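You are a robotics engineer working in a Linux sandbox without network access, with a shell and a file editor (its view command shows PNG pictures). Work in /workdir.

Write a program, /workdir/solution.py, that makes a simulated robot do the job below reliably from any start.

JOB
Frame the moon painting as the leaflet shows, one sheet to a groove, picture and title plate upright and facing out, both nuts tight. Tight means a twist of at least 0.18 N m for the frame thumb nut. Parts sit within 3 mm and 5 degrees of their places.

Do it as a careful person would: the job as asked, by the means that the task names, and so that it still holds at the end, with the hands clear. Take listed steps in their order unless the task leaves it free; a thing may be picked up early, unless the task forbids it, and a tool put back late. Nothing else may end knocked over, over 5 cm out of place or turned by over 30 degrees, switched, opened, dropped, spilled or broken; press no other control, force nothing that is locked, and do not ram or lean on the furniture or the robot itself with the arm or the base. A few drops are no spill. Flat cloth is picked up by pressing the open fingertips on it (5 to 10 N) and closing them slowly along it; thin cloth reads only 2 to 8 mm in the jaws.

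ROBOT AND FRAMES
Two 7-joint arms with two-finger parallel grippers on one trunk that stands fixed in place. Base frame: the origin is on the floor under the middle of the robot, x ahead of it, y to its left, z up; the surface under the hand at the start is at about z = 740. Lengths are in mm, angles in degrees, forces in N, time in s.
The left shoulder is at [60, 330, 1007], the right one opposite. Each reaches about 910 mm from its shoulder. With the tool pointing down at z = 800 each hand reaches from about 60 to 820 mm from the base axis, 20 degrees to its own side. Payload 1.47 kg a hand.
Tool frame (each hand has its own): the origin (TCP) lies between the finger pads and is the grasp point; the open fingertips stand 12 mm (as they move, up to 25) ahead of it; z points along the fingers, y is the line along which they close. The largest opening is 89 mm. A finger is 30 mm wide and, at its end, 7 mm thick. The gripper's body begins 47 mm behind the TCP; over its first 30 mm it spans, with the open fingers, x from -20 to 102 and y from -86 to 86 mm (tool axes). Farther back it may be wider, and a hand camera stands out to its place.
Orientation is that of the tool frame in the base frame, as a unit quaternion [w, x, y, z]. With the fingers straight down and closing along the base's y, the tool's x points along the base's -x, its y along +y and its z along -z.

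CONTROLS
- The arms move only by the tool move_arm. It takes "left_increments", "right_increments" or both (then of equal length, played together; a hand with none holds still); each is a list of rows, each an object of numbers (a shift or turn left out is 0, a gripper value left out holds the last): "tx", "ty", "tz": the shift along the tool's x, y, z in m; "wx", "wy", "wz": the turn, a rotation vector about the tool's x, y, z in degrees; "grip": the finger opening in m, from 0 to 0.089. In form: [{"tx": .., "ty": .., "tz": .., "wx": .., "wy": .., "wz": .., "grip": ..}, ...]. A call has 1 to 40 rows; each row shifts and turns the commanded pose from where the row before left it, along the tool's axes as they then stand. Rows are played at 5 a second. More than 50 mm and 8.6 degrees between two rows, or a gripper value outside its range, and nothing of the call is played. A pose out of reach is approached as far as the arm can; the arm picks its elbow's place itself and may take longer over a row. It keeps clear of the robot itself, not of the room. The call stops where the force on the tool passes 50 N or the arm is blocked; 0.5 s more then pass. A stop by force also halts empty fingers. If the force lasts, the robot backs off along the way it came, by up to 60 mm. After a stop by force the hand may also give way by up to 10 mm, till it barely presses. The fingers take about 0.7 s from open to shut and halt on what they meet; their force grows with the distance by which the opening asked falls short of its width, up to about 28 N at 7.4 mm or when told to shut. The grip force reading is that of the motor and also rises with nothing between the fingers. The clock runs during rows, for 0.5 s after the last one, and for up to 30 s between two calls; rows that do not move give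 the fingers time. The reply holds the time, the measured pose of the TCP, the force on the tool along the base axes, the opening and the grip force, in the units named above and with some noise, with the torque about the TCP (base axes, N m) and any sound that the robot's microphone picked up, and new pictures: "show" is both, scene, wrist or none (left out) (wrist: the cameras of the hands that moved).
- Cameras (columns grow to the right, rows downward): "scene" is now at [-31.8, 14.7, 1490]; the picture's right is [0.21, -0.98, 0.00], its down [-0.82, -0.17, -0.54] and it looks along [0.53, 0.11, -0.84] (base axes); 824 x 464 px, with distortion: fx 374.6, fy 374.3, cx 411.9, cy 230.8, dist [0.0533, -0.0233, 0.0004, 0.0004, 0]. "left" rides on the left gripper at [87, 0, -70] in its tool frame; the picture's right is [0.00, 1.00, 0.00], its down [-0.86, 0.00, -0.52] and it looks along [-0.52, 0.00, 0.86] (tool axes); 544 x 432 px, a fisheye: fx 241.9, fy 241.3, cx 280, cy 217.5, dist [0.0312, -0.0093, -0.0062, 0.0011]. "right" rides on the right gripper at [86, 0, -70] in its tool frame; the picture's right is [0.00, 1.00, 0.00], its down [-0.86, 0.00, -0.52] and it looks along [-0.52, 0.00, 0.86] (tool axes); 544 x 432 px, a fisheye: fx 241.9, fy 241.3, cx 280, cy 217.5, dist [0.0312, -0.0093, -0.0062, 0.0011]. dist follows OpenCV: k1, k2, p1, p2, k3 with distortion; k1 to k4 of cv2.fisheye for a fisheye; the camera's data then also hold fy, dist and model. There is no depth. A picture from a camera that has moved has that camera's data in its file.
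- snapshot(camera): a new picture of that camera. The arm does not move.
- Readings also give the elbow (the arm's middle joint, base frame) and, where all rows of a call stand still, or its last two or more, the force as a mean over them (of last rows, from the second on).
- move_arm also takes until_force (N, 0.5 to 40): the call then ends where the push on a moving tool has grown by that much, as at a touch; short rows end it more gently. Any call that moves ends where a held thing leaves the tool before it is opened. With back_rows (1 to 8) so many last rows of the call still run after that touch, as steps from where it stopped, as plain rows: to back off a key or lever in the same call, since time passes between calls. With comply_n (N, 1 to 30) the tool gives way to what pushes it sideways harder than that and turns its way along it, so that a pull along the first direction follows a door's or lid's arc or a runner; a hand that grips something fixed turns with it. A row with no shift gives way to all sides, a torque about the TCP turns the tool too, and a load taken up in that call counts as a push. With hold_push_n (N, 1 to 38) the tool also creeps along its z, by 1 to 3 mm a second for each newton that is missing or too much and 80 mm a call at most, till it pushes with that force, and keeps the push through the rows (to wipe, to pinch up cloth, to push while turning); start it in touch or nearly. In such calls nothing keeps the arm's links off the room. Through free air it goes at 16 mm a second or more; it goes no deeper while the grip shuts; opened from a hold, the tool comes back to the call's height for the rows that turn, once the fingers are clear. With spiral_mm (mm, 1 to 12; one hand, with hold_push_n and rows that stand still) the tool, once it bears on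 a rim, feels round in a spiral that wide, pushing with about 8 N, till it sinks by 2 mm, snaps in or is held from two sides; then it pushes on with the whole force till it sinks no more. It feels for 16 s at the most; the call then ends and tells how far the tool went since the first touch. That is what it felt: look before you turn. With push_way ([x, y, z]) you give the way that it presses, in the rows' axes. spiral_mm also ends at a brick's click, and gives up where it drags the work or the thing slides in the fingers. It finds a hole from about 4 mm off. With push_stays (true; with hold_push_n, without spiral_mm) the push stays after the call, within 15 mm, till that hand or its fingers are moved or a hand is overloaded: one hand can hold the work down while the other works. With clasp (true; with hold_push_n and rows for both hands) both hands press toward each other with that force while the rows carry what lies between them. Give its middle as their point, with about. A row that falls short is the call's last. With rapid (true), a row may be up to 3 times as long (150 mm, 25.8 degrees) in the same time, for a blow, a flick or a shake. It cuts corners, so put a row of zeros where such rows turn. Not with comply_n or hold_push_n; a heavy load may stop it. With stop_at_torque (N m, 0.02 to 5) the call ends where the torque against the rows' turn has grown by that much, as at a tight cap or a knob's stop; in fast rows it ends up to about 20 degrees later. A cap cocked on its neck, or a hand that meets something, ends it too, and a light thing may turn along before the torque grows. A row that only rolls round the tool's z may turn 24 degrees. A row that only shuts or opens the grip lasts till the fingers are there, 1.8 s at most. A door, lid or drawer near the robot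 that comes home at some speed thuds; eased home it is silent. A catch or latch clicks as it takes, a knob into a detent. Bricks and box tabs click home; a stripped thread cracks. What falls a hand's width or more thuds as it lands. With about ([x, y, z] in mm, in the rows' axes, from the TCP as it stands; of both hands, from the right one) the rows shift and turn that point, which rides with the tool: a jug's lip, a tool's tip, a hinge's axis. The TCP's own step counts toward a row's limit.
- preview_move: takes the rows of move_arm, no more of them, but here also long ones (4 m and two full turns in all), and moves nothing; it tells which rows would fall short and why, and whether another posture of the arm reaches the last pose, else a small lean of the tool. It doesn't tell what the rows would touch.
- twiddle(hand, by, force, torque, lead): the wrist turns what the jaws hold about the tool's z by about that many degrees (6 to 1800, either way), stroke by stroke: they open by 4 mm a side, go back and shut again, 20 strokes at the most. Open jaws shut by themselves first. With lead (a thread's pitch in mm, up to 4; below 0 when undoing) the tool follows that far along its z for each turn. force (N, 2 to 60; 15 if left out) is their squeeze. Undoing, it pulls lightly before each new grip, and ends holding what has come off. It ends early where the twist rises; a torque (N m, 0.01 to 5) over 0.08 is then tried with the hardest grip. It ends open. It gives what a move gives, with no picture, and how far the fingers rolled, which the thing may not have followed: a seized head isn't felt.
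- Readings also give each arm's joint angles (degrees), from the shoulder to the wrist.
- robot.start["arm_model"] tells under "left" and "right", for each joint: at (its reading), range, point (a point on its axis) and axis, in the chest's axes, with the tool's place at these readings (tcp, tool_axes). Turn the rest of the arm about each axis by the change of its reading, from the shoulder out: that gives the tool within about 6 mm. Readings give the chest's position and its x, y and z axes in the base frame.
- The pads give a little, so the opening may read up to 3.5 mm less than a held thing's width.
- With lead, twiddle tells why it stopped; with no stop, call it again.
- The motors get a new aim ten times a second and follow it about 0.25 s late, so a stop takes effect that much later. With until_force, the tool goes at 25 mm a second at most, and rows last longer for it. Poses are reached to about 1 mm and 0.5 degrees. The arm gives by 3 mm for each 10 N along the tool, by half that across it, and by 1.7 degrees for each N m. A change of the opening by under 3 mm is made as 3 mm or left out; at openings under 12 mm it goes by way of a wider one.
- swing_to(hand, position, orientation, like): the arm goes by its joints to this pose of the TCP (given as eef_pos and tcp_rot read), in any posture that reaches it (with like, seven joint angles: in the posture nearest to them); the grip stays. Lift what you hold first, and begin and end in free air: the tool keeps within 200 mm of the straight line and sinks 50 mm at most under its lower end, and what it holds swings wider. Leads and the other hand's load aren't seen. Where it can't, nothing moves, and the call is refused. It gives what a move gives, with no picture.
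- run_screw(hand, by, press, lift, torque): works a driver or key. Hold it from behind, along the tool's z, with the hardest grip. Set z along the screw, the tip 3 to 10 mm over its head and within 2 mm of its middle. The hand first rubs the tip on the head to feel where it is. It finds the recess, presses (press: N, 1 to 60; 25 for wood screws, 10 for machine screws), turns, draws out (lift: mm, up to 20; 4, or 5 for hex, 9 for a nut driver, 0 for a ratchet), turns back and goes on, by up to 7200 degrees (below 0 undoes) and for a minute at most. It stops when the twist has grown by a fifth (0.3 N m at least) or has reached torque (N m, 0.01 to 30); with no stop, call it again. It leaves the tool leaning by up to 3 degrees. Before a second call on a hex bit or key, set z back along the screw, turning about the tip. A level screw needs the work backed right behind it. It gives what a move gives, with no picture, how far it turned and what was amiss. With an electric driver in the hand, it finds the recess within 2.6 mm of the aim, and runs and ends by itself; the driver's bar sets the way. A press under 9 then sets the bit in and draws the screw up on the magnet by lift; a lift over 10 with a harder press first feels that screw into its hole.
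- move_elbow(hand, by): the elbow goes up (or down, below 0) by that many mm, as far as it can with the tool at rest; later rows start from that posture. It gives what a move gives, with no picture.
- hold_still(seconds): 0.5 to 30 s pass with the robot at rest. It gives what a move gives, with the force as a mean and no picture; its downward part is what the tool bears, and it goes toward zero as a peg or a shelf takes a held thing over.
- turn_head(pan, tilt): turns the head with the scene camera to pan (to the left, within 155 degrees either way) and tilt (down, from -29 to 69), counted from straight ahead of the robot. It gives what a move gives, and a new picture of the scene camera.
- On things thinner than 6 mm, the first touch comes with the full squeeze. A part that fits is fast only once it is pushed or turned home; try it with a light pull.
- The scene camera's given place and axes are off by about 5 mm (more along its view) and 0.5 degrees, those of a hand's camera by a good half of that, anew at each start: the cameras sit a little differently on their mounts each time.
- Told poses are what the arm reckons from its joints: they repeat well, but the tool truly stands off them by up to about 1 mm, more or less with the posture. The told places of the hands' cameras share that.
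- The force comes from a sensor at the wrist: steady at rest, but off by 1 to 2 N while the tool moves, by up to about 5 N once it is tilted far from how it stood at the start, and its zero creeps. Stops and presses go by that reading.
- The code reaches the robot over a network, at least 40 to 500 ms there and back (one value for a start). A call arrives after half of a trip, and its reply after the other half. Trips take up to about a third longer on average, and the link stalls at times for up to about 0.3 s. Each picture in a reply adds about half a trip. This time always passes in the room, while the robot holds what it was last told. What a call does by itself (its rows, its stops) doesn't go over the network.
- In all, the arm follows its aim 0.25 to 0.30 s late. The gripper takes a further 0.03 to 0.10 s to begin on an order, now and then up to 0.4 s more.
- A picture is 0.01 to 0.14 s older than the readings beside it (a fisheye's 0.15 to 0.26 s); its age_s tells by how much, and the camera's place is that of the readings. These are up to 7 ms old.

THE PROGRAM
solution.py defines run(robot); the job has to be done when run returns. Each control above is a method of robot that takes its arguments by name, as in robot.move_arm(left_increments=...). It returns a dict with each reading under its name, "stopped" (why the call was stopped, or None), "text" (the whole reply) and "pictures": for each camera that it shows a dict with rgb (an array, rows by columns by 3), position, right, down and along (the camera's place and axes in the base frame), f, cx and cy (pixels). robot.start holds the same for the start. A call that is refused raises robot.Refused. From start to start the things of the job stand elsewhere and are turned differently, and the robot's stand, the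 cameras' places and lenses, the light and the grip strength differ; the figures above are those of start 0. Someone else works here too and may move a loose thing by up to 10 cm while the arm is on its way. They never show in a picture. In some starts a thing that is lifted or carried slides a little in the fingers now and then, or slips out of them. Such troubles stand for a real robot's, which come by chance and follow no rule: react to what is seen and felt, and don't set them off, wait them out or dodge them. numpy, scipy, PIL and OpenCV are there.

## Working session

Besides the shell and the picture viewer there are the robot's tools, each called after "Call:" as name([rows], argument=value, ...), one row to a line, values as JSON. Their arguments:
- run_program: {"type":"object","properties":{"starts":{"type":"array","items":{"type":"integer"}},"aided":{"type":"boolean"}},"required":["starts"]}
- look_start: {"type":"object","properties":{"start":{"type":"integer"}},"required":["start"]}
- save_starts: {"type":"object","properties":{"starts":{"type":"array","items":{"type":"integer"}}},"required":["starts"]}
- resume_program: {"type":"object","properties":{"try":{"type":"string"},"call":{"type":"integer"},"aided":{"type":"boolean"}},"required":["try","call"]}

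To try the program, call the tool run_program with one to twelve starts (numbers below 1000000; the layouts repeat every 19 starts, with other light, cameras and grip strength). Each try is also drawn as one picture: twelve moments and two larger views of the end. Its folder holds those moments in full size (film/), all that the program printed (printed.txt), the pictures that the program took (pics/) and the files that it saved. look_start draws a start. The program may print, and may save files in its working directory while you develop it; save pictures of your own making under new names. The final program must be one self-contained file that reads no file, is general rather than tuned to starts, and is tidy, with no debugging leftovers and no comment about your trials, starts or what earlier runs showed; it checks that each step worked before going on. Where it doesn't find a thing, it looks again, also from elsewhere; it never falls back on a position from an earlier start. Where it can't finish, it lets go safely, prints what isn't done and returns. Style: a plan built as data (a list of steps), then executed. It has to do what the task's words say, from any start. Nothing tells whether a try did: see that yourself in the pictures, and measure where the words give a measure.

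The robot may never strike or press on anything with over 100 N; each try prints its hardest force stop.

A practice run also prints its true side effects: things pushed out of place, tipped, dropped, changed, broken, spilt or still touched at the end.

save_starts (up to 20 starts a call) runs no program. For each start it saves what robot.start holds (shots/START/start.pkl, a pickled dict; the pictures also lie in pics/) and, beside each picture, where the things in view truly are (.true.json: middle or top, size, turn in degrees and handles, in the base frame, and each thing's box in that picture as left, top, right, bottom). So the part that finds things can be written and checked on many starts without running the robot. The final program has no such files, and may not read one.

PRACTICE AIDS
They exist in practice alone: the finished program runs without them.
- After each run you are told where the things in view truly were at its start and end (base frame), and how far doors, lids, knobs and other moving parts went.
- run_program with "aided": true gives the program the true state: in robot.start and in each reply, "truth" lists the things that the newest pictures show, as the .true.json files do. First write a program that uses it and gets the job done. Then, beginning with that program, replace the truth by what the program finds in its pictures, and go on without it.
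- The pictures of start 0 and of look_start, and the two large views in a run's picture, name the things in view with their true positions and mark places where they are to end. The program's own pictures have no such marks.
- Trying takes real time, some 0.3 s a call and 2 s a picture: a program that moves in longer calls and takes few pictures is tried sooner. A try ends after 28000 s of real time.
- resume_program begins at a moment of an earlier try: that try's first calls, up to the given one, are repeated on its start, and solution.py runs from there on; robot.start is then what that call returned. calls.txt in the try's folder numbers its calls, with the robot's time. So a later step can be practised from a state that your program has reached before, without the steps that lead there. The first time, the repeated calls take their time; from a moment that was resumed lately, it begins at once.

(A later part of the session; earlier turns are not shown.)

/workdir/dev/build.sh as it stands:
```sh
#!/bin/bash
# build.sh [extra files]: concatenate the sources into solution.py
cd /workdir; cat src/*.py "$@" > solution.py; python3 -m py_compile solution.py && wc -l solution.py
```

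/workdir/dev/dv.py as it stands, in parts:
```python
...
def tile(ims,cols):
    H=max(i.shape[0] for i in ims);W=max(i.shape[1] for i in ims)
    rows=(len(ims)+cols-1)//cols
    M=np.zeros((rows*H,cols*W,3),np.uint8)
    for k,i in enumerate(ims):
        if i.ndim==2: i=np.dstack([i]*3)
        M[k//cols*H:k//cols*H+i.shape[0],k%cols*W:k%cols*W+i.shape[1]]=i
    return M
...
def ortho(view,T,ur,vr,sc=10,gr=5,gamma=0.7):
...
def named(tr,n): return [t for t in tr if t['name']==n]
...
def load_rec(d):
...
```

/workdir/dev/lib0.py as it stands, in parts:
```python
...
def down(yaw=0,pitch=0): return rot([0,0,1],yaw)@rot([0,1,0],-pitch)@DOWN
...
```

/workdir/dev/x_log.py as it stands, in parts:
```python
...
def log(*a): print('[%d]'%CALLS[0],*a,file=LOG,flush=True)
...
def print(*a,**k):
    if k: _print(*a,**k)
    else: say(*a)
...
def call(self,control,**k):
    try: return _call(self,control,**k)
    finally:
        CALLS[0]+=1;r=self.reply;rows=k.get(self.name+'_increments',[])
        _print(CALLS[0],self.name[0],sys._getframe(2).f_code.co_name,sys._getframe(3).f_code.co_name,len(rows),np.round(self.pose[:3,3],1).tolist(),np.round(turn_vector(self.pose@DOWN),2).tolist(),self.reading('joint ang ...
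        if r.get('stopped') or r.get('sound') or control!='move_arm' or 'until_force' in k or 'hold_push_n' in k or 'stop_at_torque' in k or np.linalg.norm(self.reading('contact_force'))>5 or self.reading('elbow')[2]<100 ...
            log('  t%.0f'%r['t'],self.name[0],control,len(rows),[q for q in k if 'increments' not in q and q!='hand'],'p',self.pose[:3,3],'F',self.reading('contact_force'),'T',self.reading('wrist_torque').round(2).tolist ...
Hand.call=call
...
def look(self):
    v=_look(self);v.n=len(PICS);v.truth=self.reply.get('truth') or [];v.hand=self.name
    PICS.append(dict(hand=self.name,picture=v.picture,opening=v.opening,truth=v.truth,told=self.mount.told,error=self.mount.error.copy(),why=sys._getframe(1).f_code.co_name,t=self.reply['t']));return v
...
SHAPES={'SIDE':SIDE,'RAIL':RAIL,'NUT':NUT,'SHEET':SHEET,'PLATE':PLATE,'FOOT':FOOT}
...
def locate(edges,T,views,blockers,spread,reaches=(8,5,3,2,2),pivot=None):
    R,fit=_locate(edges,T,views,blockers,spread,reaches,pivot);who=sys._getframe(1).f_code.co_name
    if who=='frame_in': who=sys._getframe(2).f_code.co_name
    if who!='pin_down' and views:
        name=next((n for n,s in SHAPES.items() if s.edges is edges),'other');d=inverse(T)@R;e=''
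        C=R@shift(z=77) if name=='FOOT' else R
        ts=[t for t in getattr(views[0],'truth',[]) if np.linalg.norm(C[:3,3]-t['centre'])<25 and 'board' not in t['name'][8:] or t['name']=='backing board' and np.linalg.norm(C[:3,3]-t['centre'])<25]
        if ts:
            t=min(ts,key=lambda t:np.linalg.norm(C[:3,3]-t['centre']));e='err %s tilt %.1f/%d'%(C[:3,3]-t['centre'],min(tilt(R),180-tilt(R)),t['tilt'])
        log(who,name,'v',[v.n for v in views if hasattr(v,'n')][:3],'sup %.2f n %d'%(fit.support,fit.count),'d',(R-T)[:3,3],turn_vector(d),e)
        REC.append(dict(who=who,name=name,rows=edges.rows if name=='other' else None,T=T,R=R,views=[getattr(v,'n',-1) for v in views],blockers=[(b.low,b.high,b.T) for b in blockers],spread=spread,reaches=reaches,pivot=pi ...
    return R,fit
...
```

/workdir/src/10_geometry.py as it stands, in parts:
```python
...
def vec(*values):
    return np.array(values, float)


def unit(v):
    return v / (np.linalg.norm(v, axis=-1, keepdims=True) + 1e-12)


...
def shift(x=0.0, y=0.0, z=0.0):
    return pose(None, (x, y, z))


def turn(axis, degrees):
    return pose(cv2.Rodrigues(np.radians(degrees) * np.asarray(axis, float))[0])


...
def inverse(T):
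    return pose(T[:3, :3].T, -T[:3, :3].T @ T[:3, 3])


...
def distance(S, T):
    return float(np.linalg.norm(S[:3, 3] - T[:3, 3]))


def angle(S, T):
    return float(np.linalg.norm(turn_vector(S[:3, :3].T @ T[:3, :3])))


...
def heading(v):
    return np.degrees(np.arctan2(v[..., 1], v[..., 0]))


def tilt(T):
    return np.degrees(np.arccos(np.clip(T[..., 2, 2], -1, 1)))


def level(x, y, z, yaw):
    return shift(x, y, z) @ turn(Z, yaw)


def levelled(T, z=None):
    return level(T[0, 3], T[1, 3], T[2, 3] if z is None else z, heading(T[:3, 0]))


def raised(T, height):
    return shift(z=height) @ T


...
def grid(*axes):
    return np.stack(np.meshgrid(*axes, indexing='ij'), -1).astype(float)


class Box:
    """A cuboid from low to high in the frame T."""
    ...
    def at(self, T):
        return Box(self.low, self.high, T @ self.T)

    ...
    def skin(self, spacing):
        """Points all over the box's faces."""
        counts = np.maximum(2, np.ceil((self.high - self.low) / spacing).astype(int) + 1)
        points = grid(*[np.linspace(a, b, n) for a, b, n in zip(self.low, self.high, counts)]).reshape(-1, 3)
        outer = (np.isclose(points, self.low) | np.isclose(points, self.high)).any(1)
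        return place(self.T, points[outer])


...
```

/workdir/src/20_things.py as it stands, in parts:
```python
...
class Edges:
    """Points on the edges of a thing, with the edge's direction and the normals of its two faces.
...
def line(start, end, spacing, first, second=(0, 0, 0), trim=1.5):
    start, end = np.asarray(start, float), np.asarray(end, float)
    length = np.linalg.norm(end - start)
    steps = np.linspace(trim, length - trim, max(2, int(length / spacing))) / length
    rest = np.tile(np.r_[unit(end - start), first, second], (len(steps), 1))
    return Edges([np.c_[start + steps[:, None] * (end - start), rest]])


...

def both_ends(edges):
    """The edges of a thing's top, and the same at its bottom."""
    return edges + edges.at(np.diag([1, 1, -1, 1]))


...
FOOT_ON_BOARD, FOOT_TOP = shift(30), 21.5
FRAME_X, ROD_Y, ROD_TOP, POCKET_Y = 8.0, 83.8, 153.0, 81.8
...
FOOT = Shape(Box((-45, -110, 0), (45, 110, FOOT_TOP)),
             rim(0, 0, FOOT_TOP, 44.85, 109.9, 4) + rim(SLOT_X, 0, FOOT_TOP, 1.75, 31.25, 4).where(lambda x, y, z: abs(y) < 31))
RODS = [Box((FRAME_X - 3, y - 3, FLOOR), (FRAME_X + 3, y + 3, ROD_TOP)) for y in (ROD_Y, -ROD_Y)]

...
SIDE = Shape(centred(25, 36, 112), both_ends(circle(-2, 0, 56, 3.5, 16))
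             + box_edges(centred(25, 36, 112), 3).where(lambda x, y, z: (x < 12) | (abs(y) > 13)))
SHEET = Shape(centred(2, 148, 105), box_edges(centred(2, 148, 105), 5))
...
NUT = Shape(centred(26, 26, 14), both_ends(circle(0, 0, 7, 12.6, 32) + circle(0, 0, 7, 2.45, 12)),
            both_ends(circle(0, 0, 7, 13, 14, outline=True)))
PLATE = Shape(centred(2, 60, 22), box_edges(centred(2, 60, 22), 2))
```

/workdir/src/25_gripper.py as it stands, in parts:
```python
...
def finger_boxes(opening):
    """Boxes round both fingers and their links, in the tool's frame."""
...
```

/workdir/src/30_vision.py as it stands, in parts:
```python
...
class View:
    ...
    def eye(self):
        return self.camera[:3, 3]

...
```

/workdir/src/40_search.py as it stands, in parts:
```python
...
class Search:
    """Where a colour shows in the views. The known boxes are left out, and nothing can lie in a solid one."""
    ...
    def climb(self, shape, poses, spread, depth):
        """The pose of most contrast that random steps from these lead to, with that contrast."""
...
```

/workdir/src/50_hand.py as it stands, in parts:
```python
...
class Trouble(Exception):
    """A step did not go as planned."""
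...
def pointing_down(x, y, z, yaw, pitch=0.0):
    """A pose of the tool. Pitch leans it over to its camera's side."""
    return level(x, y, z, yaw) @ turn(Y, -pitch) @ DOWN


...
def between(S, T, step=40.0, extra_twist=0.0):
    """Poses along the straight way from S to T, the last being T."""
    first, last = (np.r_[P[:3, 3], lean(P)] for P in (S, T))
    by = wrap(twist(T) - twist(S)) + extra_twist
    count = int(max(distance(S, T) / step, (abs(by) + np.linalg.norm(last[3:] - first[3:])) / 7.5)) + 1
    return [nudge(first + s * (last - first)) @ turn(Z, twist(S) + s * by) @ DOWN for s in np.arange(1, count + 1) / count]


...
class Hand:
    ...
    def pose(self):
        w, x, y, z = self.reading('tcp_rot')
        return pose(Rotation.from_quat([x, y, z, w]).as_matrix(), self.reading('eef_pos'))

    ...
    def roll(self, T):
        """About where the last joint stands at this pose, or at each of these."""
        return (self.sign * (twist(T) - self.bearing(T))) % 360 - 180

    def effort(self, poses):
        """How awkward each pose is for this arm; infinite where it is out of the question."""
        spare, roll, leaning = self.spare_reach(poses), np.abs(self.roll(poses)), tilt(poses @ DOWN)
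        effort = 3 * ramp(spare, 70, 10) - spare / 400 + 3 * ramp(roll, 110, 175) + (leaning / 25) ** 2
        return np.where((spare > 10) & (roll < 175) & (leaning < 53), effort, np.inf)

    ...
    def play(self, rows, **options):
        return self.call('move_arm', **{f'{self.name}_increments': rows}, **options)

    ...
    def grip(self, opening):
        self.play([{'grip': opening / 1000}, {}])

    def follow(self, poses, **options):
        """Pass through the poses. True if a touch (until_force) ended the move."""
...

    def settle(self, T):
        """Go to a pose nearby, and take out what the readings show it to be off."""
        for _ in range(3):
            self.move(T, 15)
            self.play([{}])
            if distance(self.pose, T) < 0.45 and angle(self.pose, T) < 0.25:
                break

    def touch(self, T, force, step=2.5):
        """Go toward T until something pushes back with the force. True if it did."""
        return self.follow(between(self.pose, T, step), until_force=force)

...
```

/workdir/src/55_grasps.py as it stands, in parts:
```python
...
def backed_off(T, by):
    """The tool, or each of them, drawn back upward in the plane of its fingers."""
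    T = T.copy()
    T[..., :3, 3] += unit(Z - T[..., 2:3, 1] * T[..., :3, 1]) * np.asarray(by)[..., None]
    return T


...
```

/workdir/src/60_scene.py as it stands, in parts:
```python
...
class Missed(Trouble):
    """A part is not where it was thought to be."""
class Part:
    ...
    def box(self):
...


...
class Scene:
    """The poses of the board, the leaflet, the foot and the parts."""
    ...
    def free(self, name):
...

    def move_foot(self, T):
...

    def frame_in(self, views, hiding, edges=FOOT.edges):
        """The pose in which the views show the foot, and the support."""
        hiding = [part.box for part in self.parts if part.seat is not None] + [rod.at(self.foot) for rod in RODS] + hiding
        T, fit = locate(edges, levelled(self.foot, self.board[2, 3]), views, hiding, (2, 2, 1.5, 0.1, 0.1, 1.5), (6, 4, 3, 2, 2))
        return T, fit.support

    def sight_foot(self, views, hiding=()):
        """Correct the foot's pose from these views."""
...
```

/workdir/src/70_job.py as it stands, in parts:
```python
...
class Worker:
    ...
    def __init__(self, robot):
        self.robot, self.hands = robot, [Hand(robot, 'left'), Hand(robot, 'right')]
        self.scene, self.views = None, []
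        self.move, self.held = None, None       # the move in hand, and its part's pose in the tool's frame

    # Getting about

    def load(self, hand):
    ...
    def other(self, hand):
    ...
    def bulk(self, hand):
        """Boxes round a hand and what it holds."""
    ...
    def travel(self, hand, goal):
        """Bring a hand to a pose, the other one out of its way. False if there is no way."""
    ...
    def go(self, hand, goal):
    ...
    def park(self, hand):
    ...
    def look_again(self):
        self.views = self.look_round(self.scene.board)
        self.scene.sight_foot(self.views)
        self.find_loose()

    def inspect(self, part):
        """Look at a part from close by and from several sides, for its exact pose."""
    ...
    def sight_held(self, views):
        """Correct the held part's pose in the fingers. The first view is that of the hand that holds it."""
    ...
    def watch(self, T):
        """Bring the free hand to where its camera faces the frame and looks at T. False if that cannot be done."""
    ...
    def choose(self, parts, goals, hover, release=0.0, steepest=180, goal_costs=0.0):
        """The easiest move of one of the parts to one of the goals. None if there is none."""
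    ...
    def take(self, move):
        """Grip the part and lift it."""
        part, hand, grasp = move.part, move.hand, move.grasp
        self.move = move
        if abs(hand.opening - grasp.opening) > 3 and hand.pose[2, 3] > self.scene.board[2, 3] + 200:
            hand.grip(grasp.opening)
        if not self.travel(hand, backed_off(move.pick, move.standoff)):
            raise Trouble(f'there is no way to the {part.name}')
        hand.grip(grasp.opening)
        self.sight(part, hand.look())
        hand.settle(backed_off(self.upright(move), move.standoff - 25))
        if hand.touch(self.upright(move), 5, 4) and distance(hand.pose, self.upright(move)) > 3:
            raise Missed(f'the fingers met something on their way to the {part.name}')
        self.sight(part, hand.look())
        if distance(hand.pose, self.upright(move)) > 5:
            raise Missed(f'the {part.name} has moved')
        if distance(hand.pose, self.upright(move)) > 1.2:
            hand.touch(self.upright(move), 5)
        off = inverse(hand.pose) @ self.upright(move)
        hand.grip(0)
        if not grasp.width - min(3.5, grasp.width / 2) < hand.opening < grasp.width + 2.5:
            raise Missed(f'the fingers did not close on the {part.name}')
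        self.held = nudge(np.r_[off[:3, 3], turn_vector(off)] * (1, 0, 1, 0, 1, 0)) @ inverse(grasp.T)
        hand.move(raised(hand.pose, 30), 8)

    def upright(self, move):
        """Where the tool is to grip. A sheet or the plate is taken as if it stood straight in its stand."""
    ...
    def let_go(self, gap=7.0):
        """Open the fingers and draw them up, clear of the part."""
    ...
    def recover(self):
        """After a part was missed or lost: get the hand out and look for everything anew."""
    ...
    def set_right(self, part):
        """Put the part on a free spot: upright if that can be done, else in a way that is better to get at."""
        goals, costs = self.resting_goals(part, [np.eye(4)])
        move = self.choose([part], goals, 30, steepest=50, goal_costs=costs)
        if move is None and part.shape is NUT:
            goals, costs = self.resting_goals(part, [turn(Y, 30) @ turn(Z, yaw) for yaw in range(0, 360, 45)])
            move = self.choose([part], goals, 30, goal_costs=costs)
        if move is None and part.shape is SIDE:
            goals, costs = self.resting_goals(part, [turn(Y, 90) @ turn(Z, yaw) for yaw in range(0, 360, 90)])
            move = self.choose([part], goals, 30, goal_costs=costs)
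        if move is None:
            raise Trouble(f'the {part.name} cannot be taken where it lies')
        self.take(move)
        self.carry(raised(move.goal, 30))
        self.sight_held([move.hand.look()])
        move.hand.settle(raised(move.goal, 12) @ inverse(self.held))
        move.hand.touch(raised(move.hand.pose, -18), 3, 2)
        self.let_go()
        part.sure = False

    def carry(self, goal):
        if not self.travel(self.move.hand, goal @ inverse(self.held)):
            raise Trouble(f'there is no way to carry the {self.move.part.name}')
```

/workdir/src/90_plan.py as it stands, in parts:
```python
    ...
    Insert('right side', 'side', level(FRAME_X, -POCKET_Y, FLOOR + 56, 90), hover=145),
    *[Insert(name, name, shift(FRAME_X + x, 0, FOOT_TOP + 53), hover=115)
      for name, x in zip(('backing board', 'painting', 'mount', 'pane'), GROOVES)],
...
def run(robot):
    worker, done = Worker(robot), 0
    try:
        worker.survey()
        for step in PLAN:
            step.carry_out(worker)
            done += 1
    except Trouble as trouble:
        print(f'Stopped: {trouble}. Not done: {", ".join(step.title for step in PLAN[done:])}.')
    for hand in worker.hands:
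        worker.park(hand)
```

```bash
cd /workdir && cat runs/025_start9/log.txt | grep -v "^left_\|^right_\|^chest\|^head" | cut -c1-150
```

```text
arrive [ 0.7  0.  -0.4] [-0.08, 0.08, 0.0] [ 27.3  -4.6 -12.8 113.2  -0.9  71.3 -78.3]
null [ 0.7  0.  -0.2] [-0.08, 0.08, -0.08] [ 27.3  -4.7 -12.8 113.3  -0.9  71.3 -78.3]
t: 4.3
left joints allow a turn about the tool's z of: [90.0, -250.0]
 (0.3, 0.0, 0.0) [ 0.7  0.  -0.2] [-0.08, 0.08, -0.08] [ 27.3  -4.6 -12.8 113.3  -0.9  71.3 -78.3]
 (0.3, 0.0, 0.0) [ 0.7  0.  -0.2] [-0.08, 0.08, -0.08] [ 27.3  -4.6 -12.8 113.3  -0.9  71.3 -78.3]
 (0.3, 0.0, 0.0) [ 0.7  0.  -0.2] [-0.08, 0.08, -0.08] [ 27.3  -4.6 -12.8 113.3  -0.9  71.3 -78.3]
 (0.3, 0.0, 0.0) [ 1.6  0.  -0.2] [-0.08, 0.08, -0.08] [ 27.3  -4.5 -12.9 113.1  -0.9  71.3 -78.4]
 (0.3, 0.0, 0.0) [ 1.5 -0.1 -0.2] [-0.08, 0.08, -0.08] [ 27.3  -4.5 -12.9 113.1  -0.9  71.3 -78.4]
 (0.3, 0.0, 0.0) [ 1.5 -0.1 -0.2] [-0.08, 0.08, -0.08] [ 27.3  -4.5 -12.9 113.1  -0.9  71.3 -78.4]
 (0.3, 0.0, 0.0) [ 2.6  0.3 -0.4] [-0.08, 0.08, -0.08] [ 27.2  -4.3 -12.9 112.9  -0.9  71.4 -78.5]
 (0.3, 0.0, 0.0) [ 2.6  0.2 -0.4] [-0.08, 0.08, -0.08] [ 27.2  -4.3 -12.9 112.9  -0.9  71.3 -78.5]
 (-0.3, -0.0, -0.0) [ 2.6  0.2 -0.4] [-0.08, 0.08, -0.08] [ 27.2  -4.3 -12.9 112.9  -0.9  71.3 -78.5]
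 (-0.3, -0.0, -0.0) [ 2.6  0.2 -0.4] [-0.08, 0.08, -0.08] [ 27.2  -4.3 -12.9 112.9  -0.9  71.3 -78.5]
 (-0.3, -0.0, -0.0) [ 1.8  0.2 -0.2] [-0.08, 0.08, -0.08] [ 27.3  -4.5 -12.9 113.1  -0.9  71.3 -78.4]
 (-0.3, -0.0, -0.0) [ 1.8  0.2 -0.2] [-0.08, 0.08, -0.08] [ 27.3  -4.5 -12.9 113.1  -0.9  71.3 -78.4]
 (-0.3, -0.0, -0.0) [ 1.8  0.2 -0.2] [-0.08, 0.08, -0.08] [ 27.3  -4.5 -12.9 113.1  -0.9  71.3 -78.4]
 (-0.3, -0.0, -0.0) [ 0.5 -0.3 -0.3] [-0.08, 0.08, -0.24] [ 27.3  -4.7 -12.8 113.3  -0.9  71.3 -78.3]
 (-0.3, -0.0, -0.0) [ 0.5 -0.2 -0.3] [-0.08, 0.08, -0.08] [ 27.3  -4.7 -12.8 113.3  -0.9  71.3 -78.3]
 (-0.3, -0.0, -0.0) [ 0.5 -0.2 -0.3] [-0.08, 0.08, -0.08] [ 27.3  -4.7 -12.8 113.3  -0.9  71.3 -78.3]
 (0.0, 0.3, 0.0) [ 0.5 -0.2 -0.3] [-0.08, 0.08, -0.08] [ 27.3  -4.7 -12.8 113.3  -0.9  71.3 -78.3]
 (0.0, 0.3, 0.0) [ 0.5  0.9 -0.4] [-0.08, 0.08, -0.08] [ 27.2  -4.7 -12.9 113.4  -1.   71.3 -78.4]
 (0.0, 0.3, 0.0) [ 0.4  0.8 -0.4] [-0.08, 0.08, -0.08] [ 27.2  -4.7 -12.9 113.4  -1.   71.3 -78.4]
 (0.0, 0.3, 0.0) [ 0.4  0.8 -0.4] [-0.08, 0.08, -0.08] [ 27.2  -4.7 -12.9 113.4  -1.   71.3 -78.4]
 (0.0, 0.3, 0.0) [ 0.1  1.8 -0.4] [-0.08, 0.08, -0.08] [ 27.2  -4.8 -12.9 113.5  -1.   71.3 -78.5]
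 (0.0, 0.3, 0.0) [ 0.1  1.7 -0.4] [-0.08, 0.08, -0.08] [ 27.2  -4.8 -12.9 113.5  -1.   71.3 -78.5]
 (0.0, 0.3, 0.0) [ 0.1  1.8 -0.4] [-0.08, 0.08, -0.08] [ 27.2  -4.8 -12.9 113.5  -1.   71.3 -78.5]
 (0.0, 0.3, 0.0) [ 0.1  1.8 -0.4] [-0.08, 0.08, -0.08] [ 27.2  -4.8 -12.9 113.5  -1.   71.3 -78.5]
 (-0.0, -0.3, -0.0) [ 0.1  1.8 -0.4] [-0.08, 0.08, -0.08] [ 27.2  -4.8 -12.9 113.5  -1.   71.3 -78.5]
 (-0.0, -0.3, -0.0) [ 0.1  1.8 -0.4] [-0.08, 0.08, -0.08] [ 27.2  -4.8 -12.9 113.5  -1.   71.3 -78.5]
 (-0.0, -0.3, -0.0) [ 0.1  1.8 -0.4] [-0.08, 0.08, -0.08] [ 27.2  -4.8 -12.9 113.5  -1.   71.3 -78.5]
 (-0.0, -0.3, -0.0) [ 0.3  0.6 -0.4] [-0.08, 0.08, -0.24] [ 27.2  -4.7 -12.8 113.4  -1.   71.3 -78.4]
 (-0.0, -0.3, -0.0) [ 0.3  0.7 -0.4] [-0.08, 0.08, -0.08] [ 27.2  -4.7 -12.8 113.4  -1.   71.3 -78.4]
 (-0.0, -0.3, -0.0) [ 0.3  0.7 -0.4] [-0.08, 0.08, -0.08] [ 27.2  -4.7 -12.8 113.4  -1.   71.3 -78.4]
 (-0.0, -0.3, -0.0) [ 0.5 -0.5 -0.2] [-0.08, 0.08, -0.24] [ 27.3  -4.7 -12.8 113.3  -0.9  71.3 -78.3]
 (-0.0, -0.3, -0.0) [ 0.6 -0.4 -0.2] [-0.08, 0.08, -0.08] [ 27.3  -4.7 -12.8 113.3  -0.9  71.3 -78.3]
 (0, 5, 0) [ 0.6  4.7 -0.4] [-0.08, 0.08, -0.08] [ 27.   -4.9 -13.1 113.5  -1.   71.3 -78.9]
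 (0, -5, 0) [ 0.2 -0.4 -0.3] [-0.08, 0.08, -0.24] [ 27.2  -4.8 -12.7 113.4  -1.   71.3 -78.3]
 (0, 5, 0) [ 0.2  5.3 -0.5] [-0.08, 0.08, -0.08] [ 26.9  -5.  -13.  113.6  -1.   71.3 -78.9]
 (0, -5, 0) [ 0.1 -0.5 -0.3] [-0.08, 0.08, -0.24] [ 27.2  -4.7 -12.6 113.4  -1.   71.3 -78.3]
 (0, 5, 0) [ 0.3  4.4 -0.5] [-0.08, 0.08, -0.08] [ 26.9  -4.9 -12.9 113.6  -1.   71.3 -78.8]
 (0, -5, 0) [ 0.1 -0.7 -0.2] [-0.08, 0.08, -0.24] [ 27.1  -4.7 -12.6 113.4  -0.9  71.3 -78.3]
 (0, 5, 0) [0.1 4.6 0.7] [-0.08, 0.08, -0.08] [ 26.8  -5.  -12.9 113.5  -1.   71.4 -78.8]
 (0, -5, 0) [-0.2 -0.2  0. ] [-0.08, 0.08, -0.24] [ 27.1  -4.8 -12.6 113.4  -1.   71.3 -78.3]
 (0, 5, 0) [ 0.2  3.3 -0.2] [-0.08, 0.08, -0.08] [ 26.8  -4.9 -12.8 113.5  -1.   71.3 -78.7]
 (0, -5, 0) [-0.2 -0.1 -0.2] [-0.08, 0.08, -0.24] [ 27.   -4.8 -12.5 113.4  -1.   71.3 -78.3]
 (0, 5, 0) [ 0.2  3.1 -0.2] [-0.08, 0.08, -0.08] [ 26.8  -4.9 -12.7 113.5  -1.   71.3 -78.7]
 (0, -5, 0) [ 0.9  0.  -0.3] [-0.08, 0.08, -0.08] [ 27.   -4.6 -12.5 113.2  -0.9  71.3 -78.4]
 (0, 0, -10) [  0.2  -0.1 -10.3] [-0.08, 0.08, -0.08] [ 26.9  -4.5 -12.5 114.7  -0.9  69.8 -78.4]
 (0, 0, -10) [  0.6  -0.2 -20. ] [-0.08, 0.08, -0.08] [ 26.8  -4.1 -12.5 116.   -0.8  68.1 -78.4]
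 (0, 0, -10) [  0.6  -0.4 -29.9] [-0.08, 0.08, -0.08] [ 26.8  -3.8 -12.4 117.3  -0.7  66.5 -78.5]
 (0, 0, -10) [  0.3  -0.1 -40.1] [-0.08, 0.08, -0.08] [ 26.7  -3.4 -12.4 118.6  -0.7  64.8 -78.6]
 (0, 0, 10) [  0.   -0.1 -29.8] [-0.16, 0.0, -0.08] [ 26.7  -3.9 -12.3 117.4  -0.8  66.4 -78.5]
 (0, 0, 10) [  0.    0.  -19.6] [-0.16, 0.0, -0.08] [ 26.6  -4.3 -12.3 116.1  -0.8  68.1 -78.4]
 (0, 0, 10) [ -0.3   0.1 -10.4] [-0.08, 0.08, -0.08] [ 26.6  -4.6 -12.2 114.9  -0.9  69.7 -78.4]
 (0, 0, 10) [ 0.3  0.1 -0.1] [-0.08, 0.08, -0.08] [ 26.5  -4.7 -12.1 113.3  -0.9  71.3 -78.4]
null [ 0.3 -0.1 -0.1] [-0.08, 0.08, -0.08] [ 26.5  -4.7 -12.1 113.3  -0.9  71.3 -78.4]
null [ 0.3 -0.1 -0.1] [-0.08, 0.08, -0.08] [ 26.5  -4.7 -12.1 113.3  -0.9  71.3 -78.4]
null [ 0.3 -0.1 -0.1] [-0.08, 0.08, -0.08] [ 26.5  -4.7 -12.1 113.3  -0.9  71.3 -78.4]
null [ 0.3 -0.1 -0.1] [-0.08, 0.08, -0.08] [ 26.5  -4.7 -12.1 113.3  -0.9  71.3 -78.4]
aim [ 0.3 -0.1 -0.1] [-0.08, 0.08, -0.08] [ 26.5  -4.7 -12.1 113.3  -0.9  71.3 -78.4]
aim [-1.  -0.2 -0.2] [0.32, -0.17, -0.24] [ 26.6  -5.  -11.9 113.7  -1.4  71.1 -77.9]
aim [0.5 0.7 0.8] [0.24, -0.09, 0.41] [ 26.5  -4.8 -12.  113.3  -1.3  71.4 -77.6]
aim [ 0.5 -0.4 -0.3] [-0.33, -0.15, 0.0] [ 26.5  -4.9 -12.1 113.6  -0.8  70.9 -78.3]
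aim [-0.4 -0.7 -0.4] [0.09, 0.4, -0.08] [ 26.6  -4.5 -12.  113.1  -1.   71.7 -78.1]
aim [ 0.2  0.5 -0.2] [-0.25, -0.24, -0.08] [ 26.5  -5.  -12.1 113.7  -0.9  71.  -78.4]
```

```bash
cd /workdir && python3 - <<'EOF'
p='src/50_hand.py';s=open(p).read()
i=s.index('    def settle');j=s.index('    def touch')
s=s[:i]+'''    def settle(self, T):
        """Go exactly to a pose nearby. The arm falls short along its last way, so that way is straight down."""
        for _ in range(3):
            self.follow(between(self.pose, raised(T, 8), 15) + [raised(T, 4), T])
            if offset(self.pose, T) < 0.4 and angle(self.pose, T) < 0.25:
                break

'''+s[j:]
open(p,'w').write(s)

p='src/10_geometry.py';s=open(p).read()
s=s.replace('''def angle(S, T):''','''def offset(S, T):
    """The distance as seen from above."""
    return float(np.linalg.norm(S[:2, 3] - T[:2, 3]))


def angle(S, T):''')
open(p,'w').write(s)

p='src/20_things.py';s=open(p).read()
s=s.replace('''def both_ends(edges):''','''def post(x, y, low, high, radius, spacing):
    """The outline of an upright cylinder."""
    out = [turn(Z, yaw)[:3, 0] for yaw in range(0, 360, 15)]
    feet = [vec(x, y, 0) + radius * unit(out[i - 1] + out[i]) for i in range(len(out))]
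    return sum((line(foot + low * Z, foot + high * Z, spacing, out[i - 1], out[i]) for i, foot in enumerate(feet)), Edges())


def both_ends(edges):''')
s=s.replace('''RODS = [Box(''','''ROD_EDGES = post(FRAME_X, ROD_Y, 60, ROD_TOP, 2.8, 3) + post(FRAME_X, -ROD_Y, 60, ROD_TOP, 2.8, 3)
RODS = [Box(''')
open(p,'w').write(s)
EOF
cat > /tmp/a.py <<'EOF'
exec(open('/workdir/dev/dv.py').read())
R=load_rec('024_start9');V=R['V']
F=R['rec'][[i for i,r in enumerate(R['rec']) if r['name']=='FOOT'][0]]['R']
ims=[]
for i in (1,2,3,8,9,10):
    v=V[i]
    for y in (ROD_Y,-ROD_Y):
        c=F@shift(FRAME_X,y,0);d=unit((v.eye-c[:3,3])*(1,1,0))
        T=pose(np.c_[np.cross(Z,d),-Z,np.cross(np.cross(Z,d),-Z)],c[:3,3])
        ims.append(ortho(v,T,(-12,12),(-160,-60),sc=5,gr=0))
cv2.imwrite('/tmp/a.png',tile(ims,12))
EOF
python3 /tmp/a.py
```

```text
(no output)
```

View /tmp/a.png

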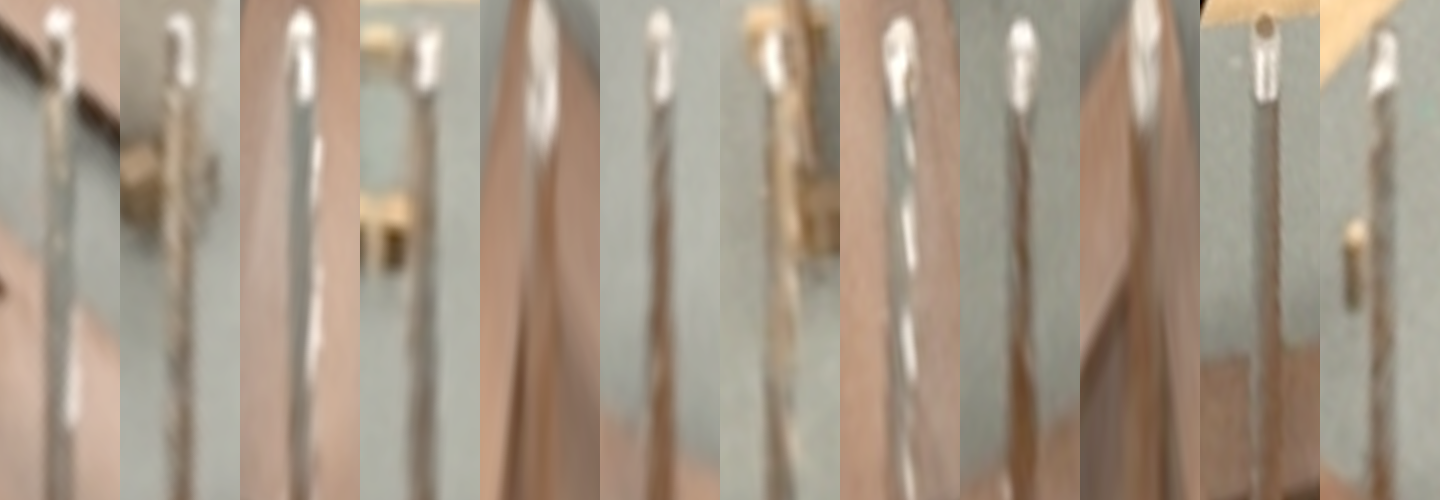

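```bash
cd /workdir && python3 - <<'EOF'
p='src/20_things.py';s=open(p).read()
s=s.replace("ROD_EDGES = post(FRAME_X, ROD_Y, 60, ROD_TOP, 2.8, 3) + post(FRAME_X, -ROD_Y, 60, ROD_TOP, 2.8, 3)","FRAME_EDGES = FOOT.edges + post(FRAME_X, ROD_Y, 80, ROD_TOP, 2.5, 4) + post(FRAME_X, -ROD_Y, 80, ROD_TOP, 2.5, 4)")
open(p,'w').write(s)

p='src/60_scene.py';s=open(p).read()
i=s.index('    def frame_in')
s=s[:i]+'''    def foot_in(self, views, hiding):
        """The pose in which the views show the foot. hiding are boxes round what a hand puts in the way."""
        blockers = [part.box for part in self.parts if part.seat is not None] + hiding
        T = levelled(self.foot, self.board[2, 3])
        for searched in (False, True):
            if searched:
                places = grid(np.arange(-100, 101, 10), np.arange(-100, 101, 10), [0], np.arange(-30, 31, 10))
                poses = levelled(self.foot, self.board[2, 3]) @ [level(*where) for where in places.reshape(-1, 4)]
                T = Search(views, walnut, self.board, hiding).climb(FOOT, poses, vec(5, 5, 0, 0, 0, 3), 8)[1]
            for reaches in ((12, 8, 5, 3), (5, 3, 2, 2))[not searched:]:
                T, fit = locate(FRAME_EDGES, T, views, blockers, (3, 3, 1.5, 0.2, 0.2, 2), reaches)
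            if fit.support > 0.7:
                return T
        raise Missed('the foot is not where it was')

    def anchored(self, view, hiding):
        """The view, shifted so that it shows the foot where it is known to be."""
        view.told = self.foot @ inverse(self.foot_in([view], hiding)) @ view.told
        return view


'''
open(p,'w').write(s)
EOF
cat > /tmp/a.py <<'EOF'
exec(open('/workdir/dev/dv.py').read())
import time
for run in ('024_start3','024_start9'):
    R=load_rec(run);V=R['V']
    for r in R['rec']:
        if r['name']!='FOOT' or r['views'][0]<14 or r['views'][0]>30: continue
        v=V[r['views'][0]];sc=Scene(R['board']);sc.foot=r['T']
        bl=[Box(*b) for b in r['blockers'] if not np.allclose(b[1]-b[0],(6,6,137))]
        for b in bl:
            if abs(b.T[2,3]-824)<3 and np.allclose(2*b.half,(25,36,112)):
                p=Part('side',SIDE,b.T);p.seat=np.eye(4);sc.parts.append(p)
        hid=[b for b in bl if b.T[2,3]>850]
        t0=time.time()
        try: T=sc.foot_in([v],hid)
        except Missed: print(v.n,'missed');continue
        T2,fit=locate(FRAME_EDGES,T,[v],hid+[p.box for p in sc.parts],(1,1,1,.2,.2,.5),(2,))
        t=named(v.truth,'frame foot')
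        print(v.n,r['who'],'old %.2f new %.2f n %d'%(r['support'],fit.support,fit.count),(T@shift(z=77))[:3,3]-t[0]['centre'] if t else '','yaw %.1f'%(heading(T[:3,0])-t[0]['yaw']-90 if t else 0),'tilt %.2f'%tilt(T),'%.1fs'%(time.time()-t0))
EOF
python3 /tmp/a.py
```

```text
14 sight_foot old 1.00 new 0.93 n 121 [ 0.97 -0.44 -0.87] yaw -0.6 tilt 0.06 0.0s
18 sight_foot old 0.20 new 0.91 n 116 [ 0.56  0.16 -0.84] yaw 0.2 tilt 0.06 0.1s
19 sight_foot old 0.26 new 0.92 n 116 [ 0.63  0.43 -0.9 ] yaw 0.2 tilt 0.04 0.1s
20 sight_foot old 0.26 new 0.92 n 101 [ 0.17 -0.1  -1.05] yaw 0.3 tilt 0.01 0.1s
21 sight_foot old 0.29 new 0.90 n 121 [ 0.23 -0.36 -1.  ] yaw 0.1 tilt 0.02 0.1s
22 sight_foot old 0.24 new 0.91 n 100 [ 0.36 -0.42 -1.07] yaw 0.4 tilt 0.03 0.1s
23 sight_foot old 0.21 new 0.92 n 119 [ 0.44 -0.28 -1.31] yaw 0.4 tilt 0.06 0.1s
24 sight_foot old 0.20 new 0.97 n 174 [ 0.32 -0.29 -1.31] yaw -0.1 tilt 0.09 0.1s
25 sight_foot old 0.20 new 0.95 n 171 [ 0.15  0.14 -1.32] yaw -0.2 tilt 0.03 0.1s
26 sight_foot old 0.20 new 0.93 n 178 [ 1.07 -0.3  -1.31] yaw -0.4 tilt 0.02 0.1s
27 sight_foot old 0.17 new 0.87 n 181 [ 0.66  0.45 -1.39] yaw -0.5 tilt 0.06 0.1s
28 sight_foot old 0.14 new 0.90 n 182 [ 0.8   0.36 -1.7 ] yaw 0.1 tilt 0.03 0.1s
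29 sight_foot old 0.21 new 0.90 n 182 [ 1.05  0.24 -1.21] yaw 0.1 tilt 0.03 0.1s
14 sight_foot old 1.00 new 0.95 n 220 [ 0.42 -0.25 -0.9 ] yaw 0.3 tilt 0.10 0.0s
18 sight_foot old 0.98 new 0.95 n 179 [-0.23 -1.66 -0.36] yaw -0.4 tilt 0.04 0.0s
19 sight_foot old 0.98 new 0.97 n 176 [-0.16 -1.58 -0.09] yaw -0.4 tilt 0.03 0.0s
23 sight_foot old 0.27 new 0.95 n 185 [ 0.37 -1.13 -0.17] yaw -0.3 tilt 0.02 0.1s
24 anchored old 0.33 new 0.95 n 175 [ 0.97 -2.18 -1.1 ] yaw -0.2 tilt 0.02 0.1s
25 sight_foot old 0.27 new 0.94 n 183 [ 0.51 -1.69 -0.52] yaw -0.4 tilt 0.02 0.1s
26 anchored old 0.31 new 0.96 n 175 [ 0.85 -2.11 -0.98] yaw -0.3 tilt 0.04 0.1s
27 sight_foot old 0.23 new 0.96 n 185 [ 0.52 -1.32  0.01] yaw -0.3 tilt 0.03 0.1s
28 anchored old 0.35 new 0.94 n 179 [ 0.95 -2.15 -1.11] yaw -0.2 tilt 0.02 0.1s
29 sight_foot old 0.29 new 0.95 n 185 [ 0.33 -1.17 -0.11] yaw -0.4 tilt 0.00 0.1s
30 anchored old 0.35 new 0.95 n 175 [ 1.05 -2.2  -1.17] yaw -0.2 tilt 0.01 0.1s
```

```bash
cd /workdir && cat > src/80_steps.py <<'EOF'
# ---------------------------------------------------------------- the steps

RETRIES = ((0, 0), (0, 0), (0, 1.2), (0, -1.2), (0.8, 0), (-0.8, 0))     # shifts of the aim from one try to the next


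class Insert:
    """A step: lower a part onto its seat on the foot.

    hover is the height over the seat at which it is lined up, and release that at which it is let go.
    """

    def __init__(self, title, name, seat, hover, release=0.0, turns=(0,)):
        self.title, self.name, self.seat, self.hover, self.release, self.turns = title, name, seat, hover, release, turns

    def carry_out(self, worker):
        for _ in range(8):
            try:
                if self.attempt(worker):
                    return
            except (Missed, Slipped) as trouble:
                print(f'{self.title}: {trouble}; looking again')
                worker.recover()
        raise Trouble('too many attempts')

    def attempt(self, worker):
        scene = worker.scene
        parts = scene.free(self.name)
        for part in parts:
            if not part.sure:
                worker.inspect(part)
        goals = np.array([scene.foot @ self.seat @ turn(Z, yaw) for yaw in self.turns])
        steepest = {NUT: 30, SIDE: 45}.get(parts[0].shape, 90)
        move = worker.choose(parts, goals, self.hover, self.release + 10 * (parts[0].shape is SHEET), steepest)
        if move is None:
            if parts[0].shape in (SHEET, PLATE):
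                raise Trouble(f'the {self.name} is out of reach')
            worker.set_right(parts[0])
            return False
        seat = inverse(scene.foot) @ move.goal
        worker.take(move)
        worker.carry(raised(move.goal, self.hover))
        watched = move.part.shape in (SHEET, SIDE) and worker.watch(raised(move.goal, self.hover - 40))
        for x, y in RETRIES:
            self.line_up(worker, seat, watched)
            if self.lower(worker, shift(x, y) @ seat):
                break
        else:
            raise Trouble(f'the {self.name} does not go in')
        worker.let_go(6 if move.part.shape is SHEET else 7)
        move.part.seat = seat
        scene.move_foot(scene.foot)
        self.check(worker, watched)
        return True

    def check(self, worker, watched):
        scene, hand, part = worker.scene, worker.move.hand, worker.move.part
        views = [hand.look()]
        if watched:
            views.append(worker.other(hand).look())
        locate(part.shape.edges, part.pose, views[:1], scene.blockers(part), (2, 2, 2, 1, 1, 1))

    def line_up(self, worker, seat, watched):
        """Bring the held part over its seat, by pictures that show both."""
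        scene, hand = worker.scene, worker.move.hand
        for tried in range(4):
            wanted = raised(scene.foot @ seat, self.hover) @ inverse(worker.held)
            if tried and distance(hand.pose, wanted) < 2 and angle(hand.pose, wanted) < 1:
                return
            if self.height(worker, seat) < self.hover - 3:
                hand.move(raised(hand.pose, self.hover - self.height(worker, seat)), 8)
            hand.settle(wanted)
            views = [hand.look()]
            scene.move_foot(scene.foot_in(views, [box.at(hand.pose) for box in worker.load(hand)]))
            if watched:
                views.append(scene.anchored(worker.other(hand).look(), worker.bulk(hand)))
            worker.sight_held(views)

    def height(self, worker, seat):
        """How far the held part is above its seat."""
        return (worker.move.hand.pose @ worker.held - worker.scene.foot @ seat)[2, 3]

    def lower(self, worker, seat):
        """Lower the held part to where it can be let go. False if it is stopped before that."""
        hand, shape, release = worker.move.hand, worker.move.part.shape, self.release
        goal, force = worker.scene.foot @ seat @ inverse(worker.held), 3.5
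        if shape is SHEET:
            tips = min(box.at(inverse(worker.held)).skin(50)[:, 2].min() for box in finger_boxes(14))
            release = SHEET.high[2] - tips + 2
        for _ in range(4):
            heights = np.arange(release - 2.5 * (shape is not SHEET), self.height(worker, seat), 3)[::-1]
            hand.follow([raised(goal, height) for height in heights], until_force=force)
            height = self.height(worker, seat)
            if height - release < 2.5:
                return True
            if shape in (SHEET, PLATE) or force > 8:
                break
            if (hand.pose @ worker.held)[2, 3] + shape.low[2] > worker.scene.foot[2, 3] + ROD_TOP - 14:
                hand.play([{}] * 3, hold_push_n=6, spiral_mm=2.5, push_way=list(-hand.pose[2, :3]))
                found = hand.pose @ worker.held - goal @ worker.held
                goal = shift(*0.6 * found[:2, 3]) @ goal
            else:
                force = 10
        return False


class Tighten:
    """A step: screw down the nut that sits on a rod."""

    def __init__(self, title, seat):
        self.title, self.seat = title, seat

    def carry_out(self, worker):
        scene = worker.scene
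        nut = min((part for part in scene.parts if part.seat is not None), key=lambda part: distance(part.seat, self.seat))
        height = 6.0
        for _ in range(8):
            poses = np.array([scene.foot @ self.seat @ pointing_down(0, 0, height + 20.5, yaw) for yaw in range(0, 360, 15)])
            costs = np.array([hand.effort(raised(poses, 35)) + np.abs(hand.roll(poses)) / 90 for hand in worker.hands])
            number, yaw = np.unravel_index(costs.argmin(), costs.shape)
            hand, goal = worker.hands[number], poses[yaw]
            if not worker.travel(hand, raised(goal, 35)):
                raise Trouble('the nut is out of reach')
            hand.grip(44)
            hand.settle(raised(goal, 25))
            T, fit = locate(NUT.edges, raised(nut.pose, height), [hand.look()], [], (2, 2, 1, 0.1, 0.1, 1))
            goal[:2, 3] = T[:2, 3]
            hand.follow([raised(goal, height) for height in range(21, -1, -3)], until_force=5)
            stopped = hand.call('twiddle', hand=hand.name, by=1300, force=15, torque=0.25, lead=1.0)
            height = max(height + hand.pose[2, 3] - goal[2, 3], 0)
            log('twiddle', hand.reply['text'].split('\n')[0], stopped, round(height, 1))
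            hand.grip(44)
            hand.move(raised(hand.pose, 35))
            if 'rose to the torque' in stopped:
                break
        locate(NUT.edges, nut.pose, [hand.look()], [], (2, 2, 2, 0.1, 0.1, 1))


EOF
python3 - <<'EOF'
p='/workdir/src/70_job.py';s=open(p).read()
s=s.replace("        self.scene.sight_foot(self.views)\n","        self.scene.move_foot(self.scene.foot_in(self.views, []))\n")
s=s.replace('''        self.take(move)
        self.carry(raised(move.goal, 30))
        self.sight_held([move.hand.look()])
        move.hand.settle(raised(move.goal, 12) @ inverse(self.held))
        move.hand.touch(raised(move.hand.pose, -18), 3, 2)
        self.let_go()
        part.sure = False
''','''        self.take(move)
        self.put_down(move.goal)
        part.sure = False

    def put_down(self, goal):
        hand = self.move.hand
        self.carry(raised(goal, 30))
        self.sight_held([hand.look()])
        hand.settle(raised(goal, 12) @ inverse(self.held))
        hand.touch(raised(hand.pose, -18), 3, 2)
        self.let_go()

    def finish(self):
        """Put back what is still held, and take the hands away."""
        try:
            if self.held is not None:
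                self.put_down(self.origin)
            for hand in self.hands:
                self.park(hand)
        except Trouble as trouble:
            print(f'The hands could not be cleared: {trouble}.')
''')
s=s.replace('''        hand.move(raised(hand.pose, 30), 8)
''','''        self.origin = hand.pose @ self.held
        hand.move(raised(hand.pose, 30), 8)
''')
s=s.replace("        self.move, self.held = None, None       # the move in hand, and its part's pose in the tool's frame\n","        self.move, self.held = None, None       # the move in hand, and its part's pose in the tool's frame\n        self.origin = None                      # where that part was taken\n")
s=s.replace('''        hand.settle(backed_off(self.upright(move), move.standoff - 25))
''','''        hand.settle(backed_off(self.upright(move), move.standoff - 25))
''')
open(p,'w').write(s)
p='/workdir/src/90_plan.py';s=open(p).read()
s=s.replace('''    for hand in worker.hands:
        worker.park(hand)''','''    worker.finish()''')
s=s.replace("shift(FRAME_X + x, 0, FOOT_TOP + 53), hover=115)","shift(FRAME_X + x, 0, FOOT_TOP + 52.5), hover=115, release=14)")
open(p,'w').write(s)
p='/workdir/dev/x_log.py';s=open(p).read()
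s=s.replace("if who=='frame_in': who=sys._getframe(2).f_code.co_name","if who=='foot_in': who='foot/'+sys._getframe(2).f_code.co_name")
s=s.replace("next((n for n,s in SHAPES.items() if s.edges is edges),'other')","next((n for n,s in SHAPES.items() if s.edges is edges),'FOOT' if edges is FRAME_EDGES else 'other')")
s=s.replace("(r.get('stopped') or '')[:110]","(r.get('stopped') or '').replace('the force on the tool changed by as much as was asked','TOUCH').replace(' (left hand)','').replace(' (right hand)','').split('; the commanded')[0][:150]")
s=s.replace("log('  t%.0f'%r['t'],self.name[0],control,len(rows),[q for q in k if 'increments' not in q and q!='hand'],","log('  t%.0f'%r['t'],self.name[0],control[:4],len(rows),' '.join('%s=%s'%(q[:6],k[q]) for q in k if 'increments' not in q and q not in('hand','push_way','position','orientation')),")
open(p,'w').write(s)
EOF
dev/build.sh dev/x_log.py
```

```text
1644 solution.py
```

Call:
run_program(starts=[3,9], aided=true)

```text
start 3: the program ran to its end; ended at 324 s after 192 calls; force stops 0; side effects: none; picture: runs/026_start3/film.png
truly, at the start (base frame, mm): frame foot middle [471.0, 204.0, 829.0], turned -90.0 degrees; grooved frame side middle [579.0, 298.0, 808.0], turned -168.0 degrees; grooved frame side middle [441.0, 25.0, 808.0], turned 64.0 degrees; backing board middle [501.0, 494.0, 808.0], turned -90.0 degrees; moon painting middle [396.0, -85.0, 808.0], turned -90.0 degrees; window mount middle [401.0, 495.0, 808.0], turned -90.0 degrees; acrylic pane middle [501.0, -86.0, 808.0], turned -90.0 degrees; frame top rail middle [356.0, 205.0, 759.0], turned -90.0 degrees; title plate middle [325.0, 15.0, 767.0], turned -90.0 degrees; frame thumb nut middle [384.0, 350.0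, 759.0], turned -100.0 degrees; frame thumb nut middle [290.0, 97.0, 759.0], turned -7.0 degrees; picture frame board middle [441.0, 204.0, 757.0], turned -90.0 degrees; picture frame leaflet middle [762.0, 257.0, 873.0], turned -88.0 degrees
truly, at the end (base frame, mm): frame foot middle [471.0, 204.0, 829.0], turned -90.0 degrees; grooved frame side middle [480.0, 285.0, 824.0], turned -90.0 degrees; grooved frame side middle [479.0, 122.0, 824.0], turned 89.0 degrees; backing board middle [500.0, 496.0, 808.0], turned -90.0 degrees; moon painting middle [395.0, -85.0, 808.0], turned -90.0 degrees; window mount middle [400.0, 495.0, 808.0], turned -90.0 degrees; acrylic pane middle [502.0, -86.0, 808.0], turned -90.0 degrees; frame top rail middle [356.0, 205.0, 759.0], turned -90.0 degrees; title plate middle [325.0, 15.0, 767.0], turned -90.0 degrees; frame thumb nut middle [384.0, 350.0, 759.0], turned -100.0 degrees; frame thumb nut middle [290.0, 97.0, 759.0], turned -7.0 degrees
Stopped: the backing board does not go in. Not done: backing board, painting, mount, pane, top rail, left nut, left nut tight, right nut, right nut tight, title plate.

start 9: the program ran to its end; ended at 525 s after 307 calls; force stops 0; side effects: none; picture: runs/026_start9/film.png
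truly, at the start (base frame, mm): frame foot middle [520.0, 135.0, 829.0], turned -93.0 degrees; grooved frame side middle [396.0, 353.0, 808.0], turned 33.0 degrees; grooved frame side middle [614.0, 14.0, 808.0], turned -39.0 degrees; backing board middle [560.0, 424.0, 808.0], turned -93.0 degrees; moon painting middle [434.0, -151.0, 808.0], turned -93.0 degrees; window mount middle [460.0, 428.0, 808.0], turned -93.0 degrees; acrylic pane middle [540.0, -156.0, 808.0], turned -93.0 degrees; frame top rail middle [405.0, 140.0, 759.0], turned -93.0 degrees; title plate middle [367.0, -48.0, 767.0], turned -93.0 degrees; frame thumb nut middle [471.0, 289.0, 759.0], turned 88.0 degrees; frame thumb nut middle [325.0, -22.0, 759.0], turned 128.0 degrees; picture frame board middle [490.0, 137.0, 757.0], turned -93.0 degrees
truly, at the end (base frame, mm): frame foot middle [520.0, 134.0, 829.0], turned -92.0 degrees; grooved frame side middle [531.0, 215.0, 824.0], turned -92.0 degrees; grooved frame side middle [525.0, 52.0, 824.0], turned 87.0 degrees; backing board middle [538.0, 132.0, 826.0], turned -92.0 degrees; moon painting middle [532.0, 133.0, 826.0], turned -92.0 degrees; window mount middle [525.0, 133.0, 826.0], turned -92.0 degrees; acrylic pane middle [541.0, -166.0, 808.0], turned -93.0 degrees; frame top rail middle [405.0, 140.0, 759.0], turned -93.0 degrees; title plate middle [367.0, -48.0, 767.0], turned -93.0 degrees; frame thumb nut middle [471.0, 289.0, 759.0], turned 88.0 degrees; frame thumb nut middle [325.0, -22.0, 759.0], turned 128.0 degrees
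Stopped: the pane does not go in. Not done: pane, top rail, left nut, left nut tight, right nut, right nut tight, title plate.
```

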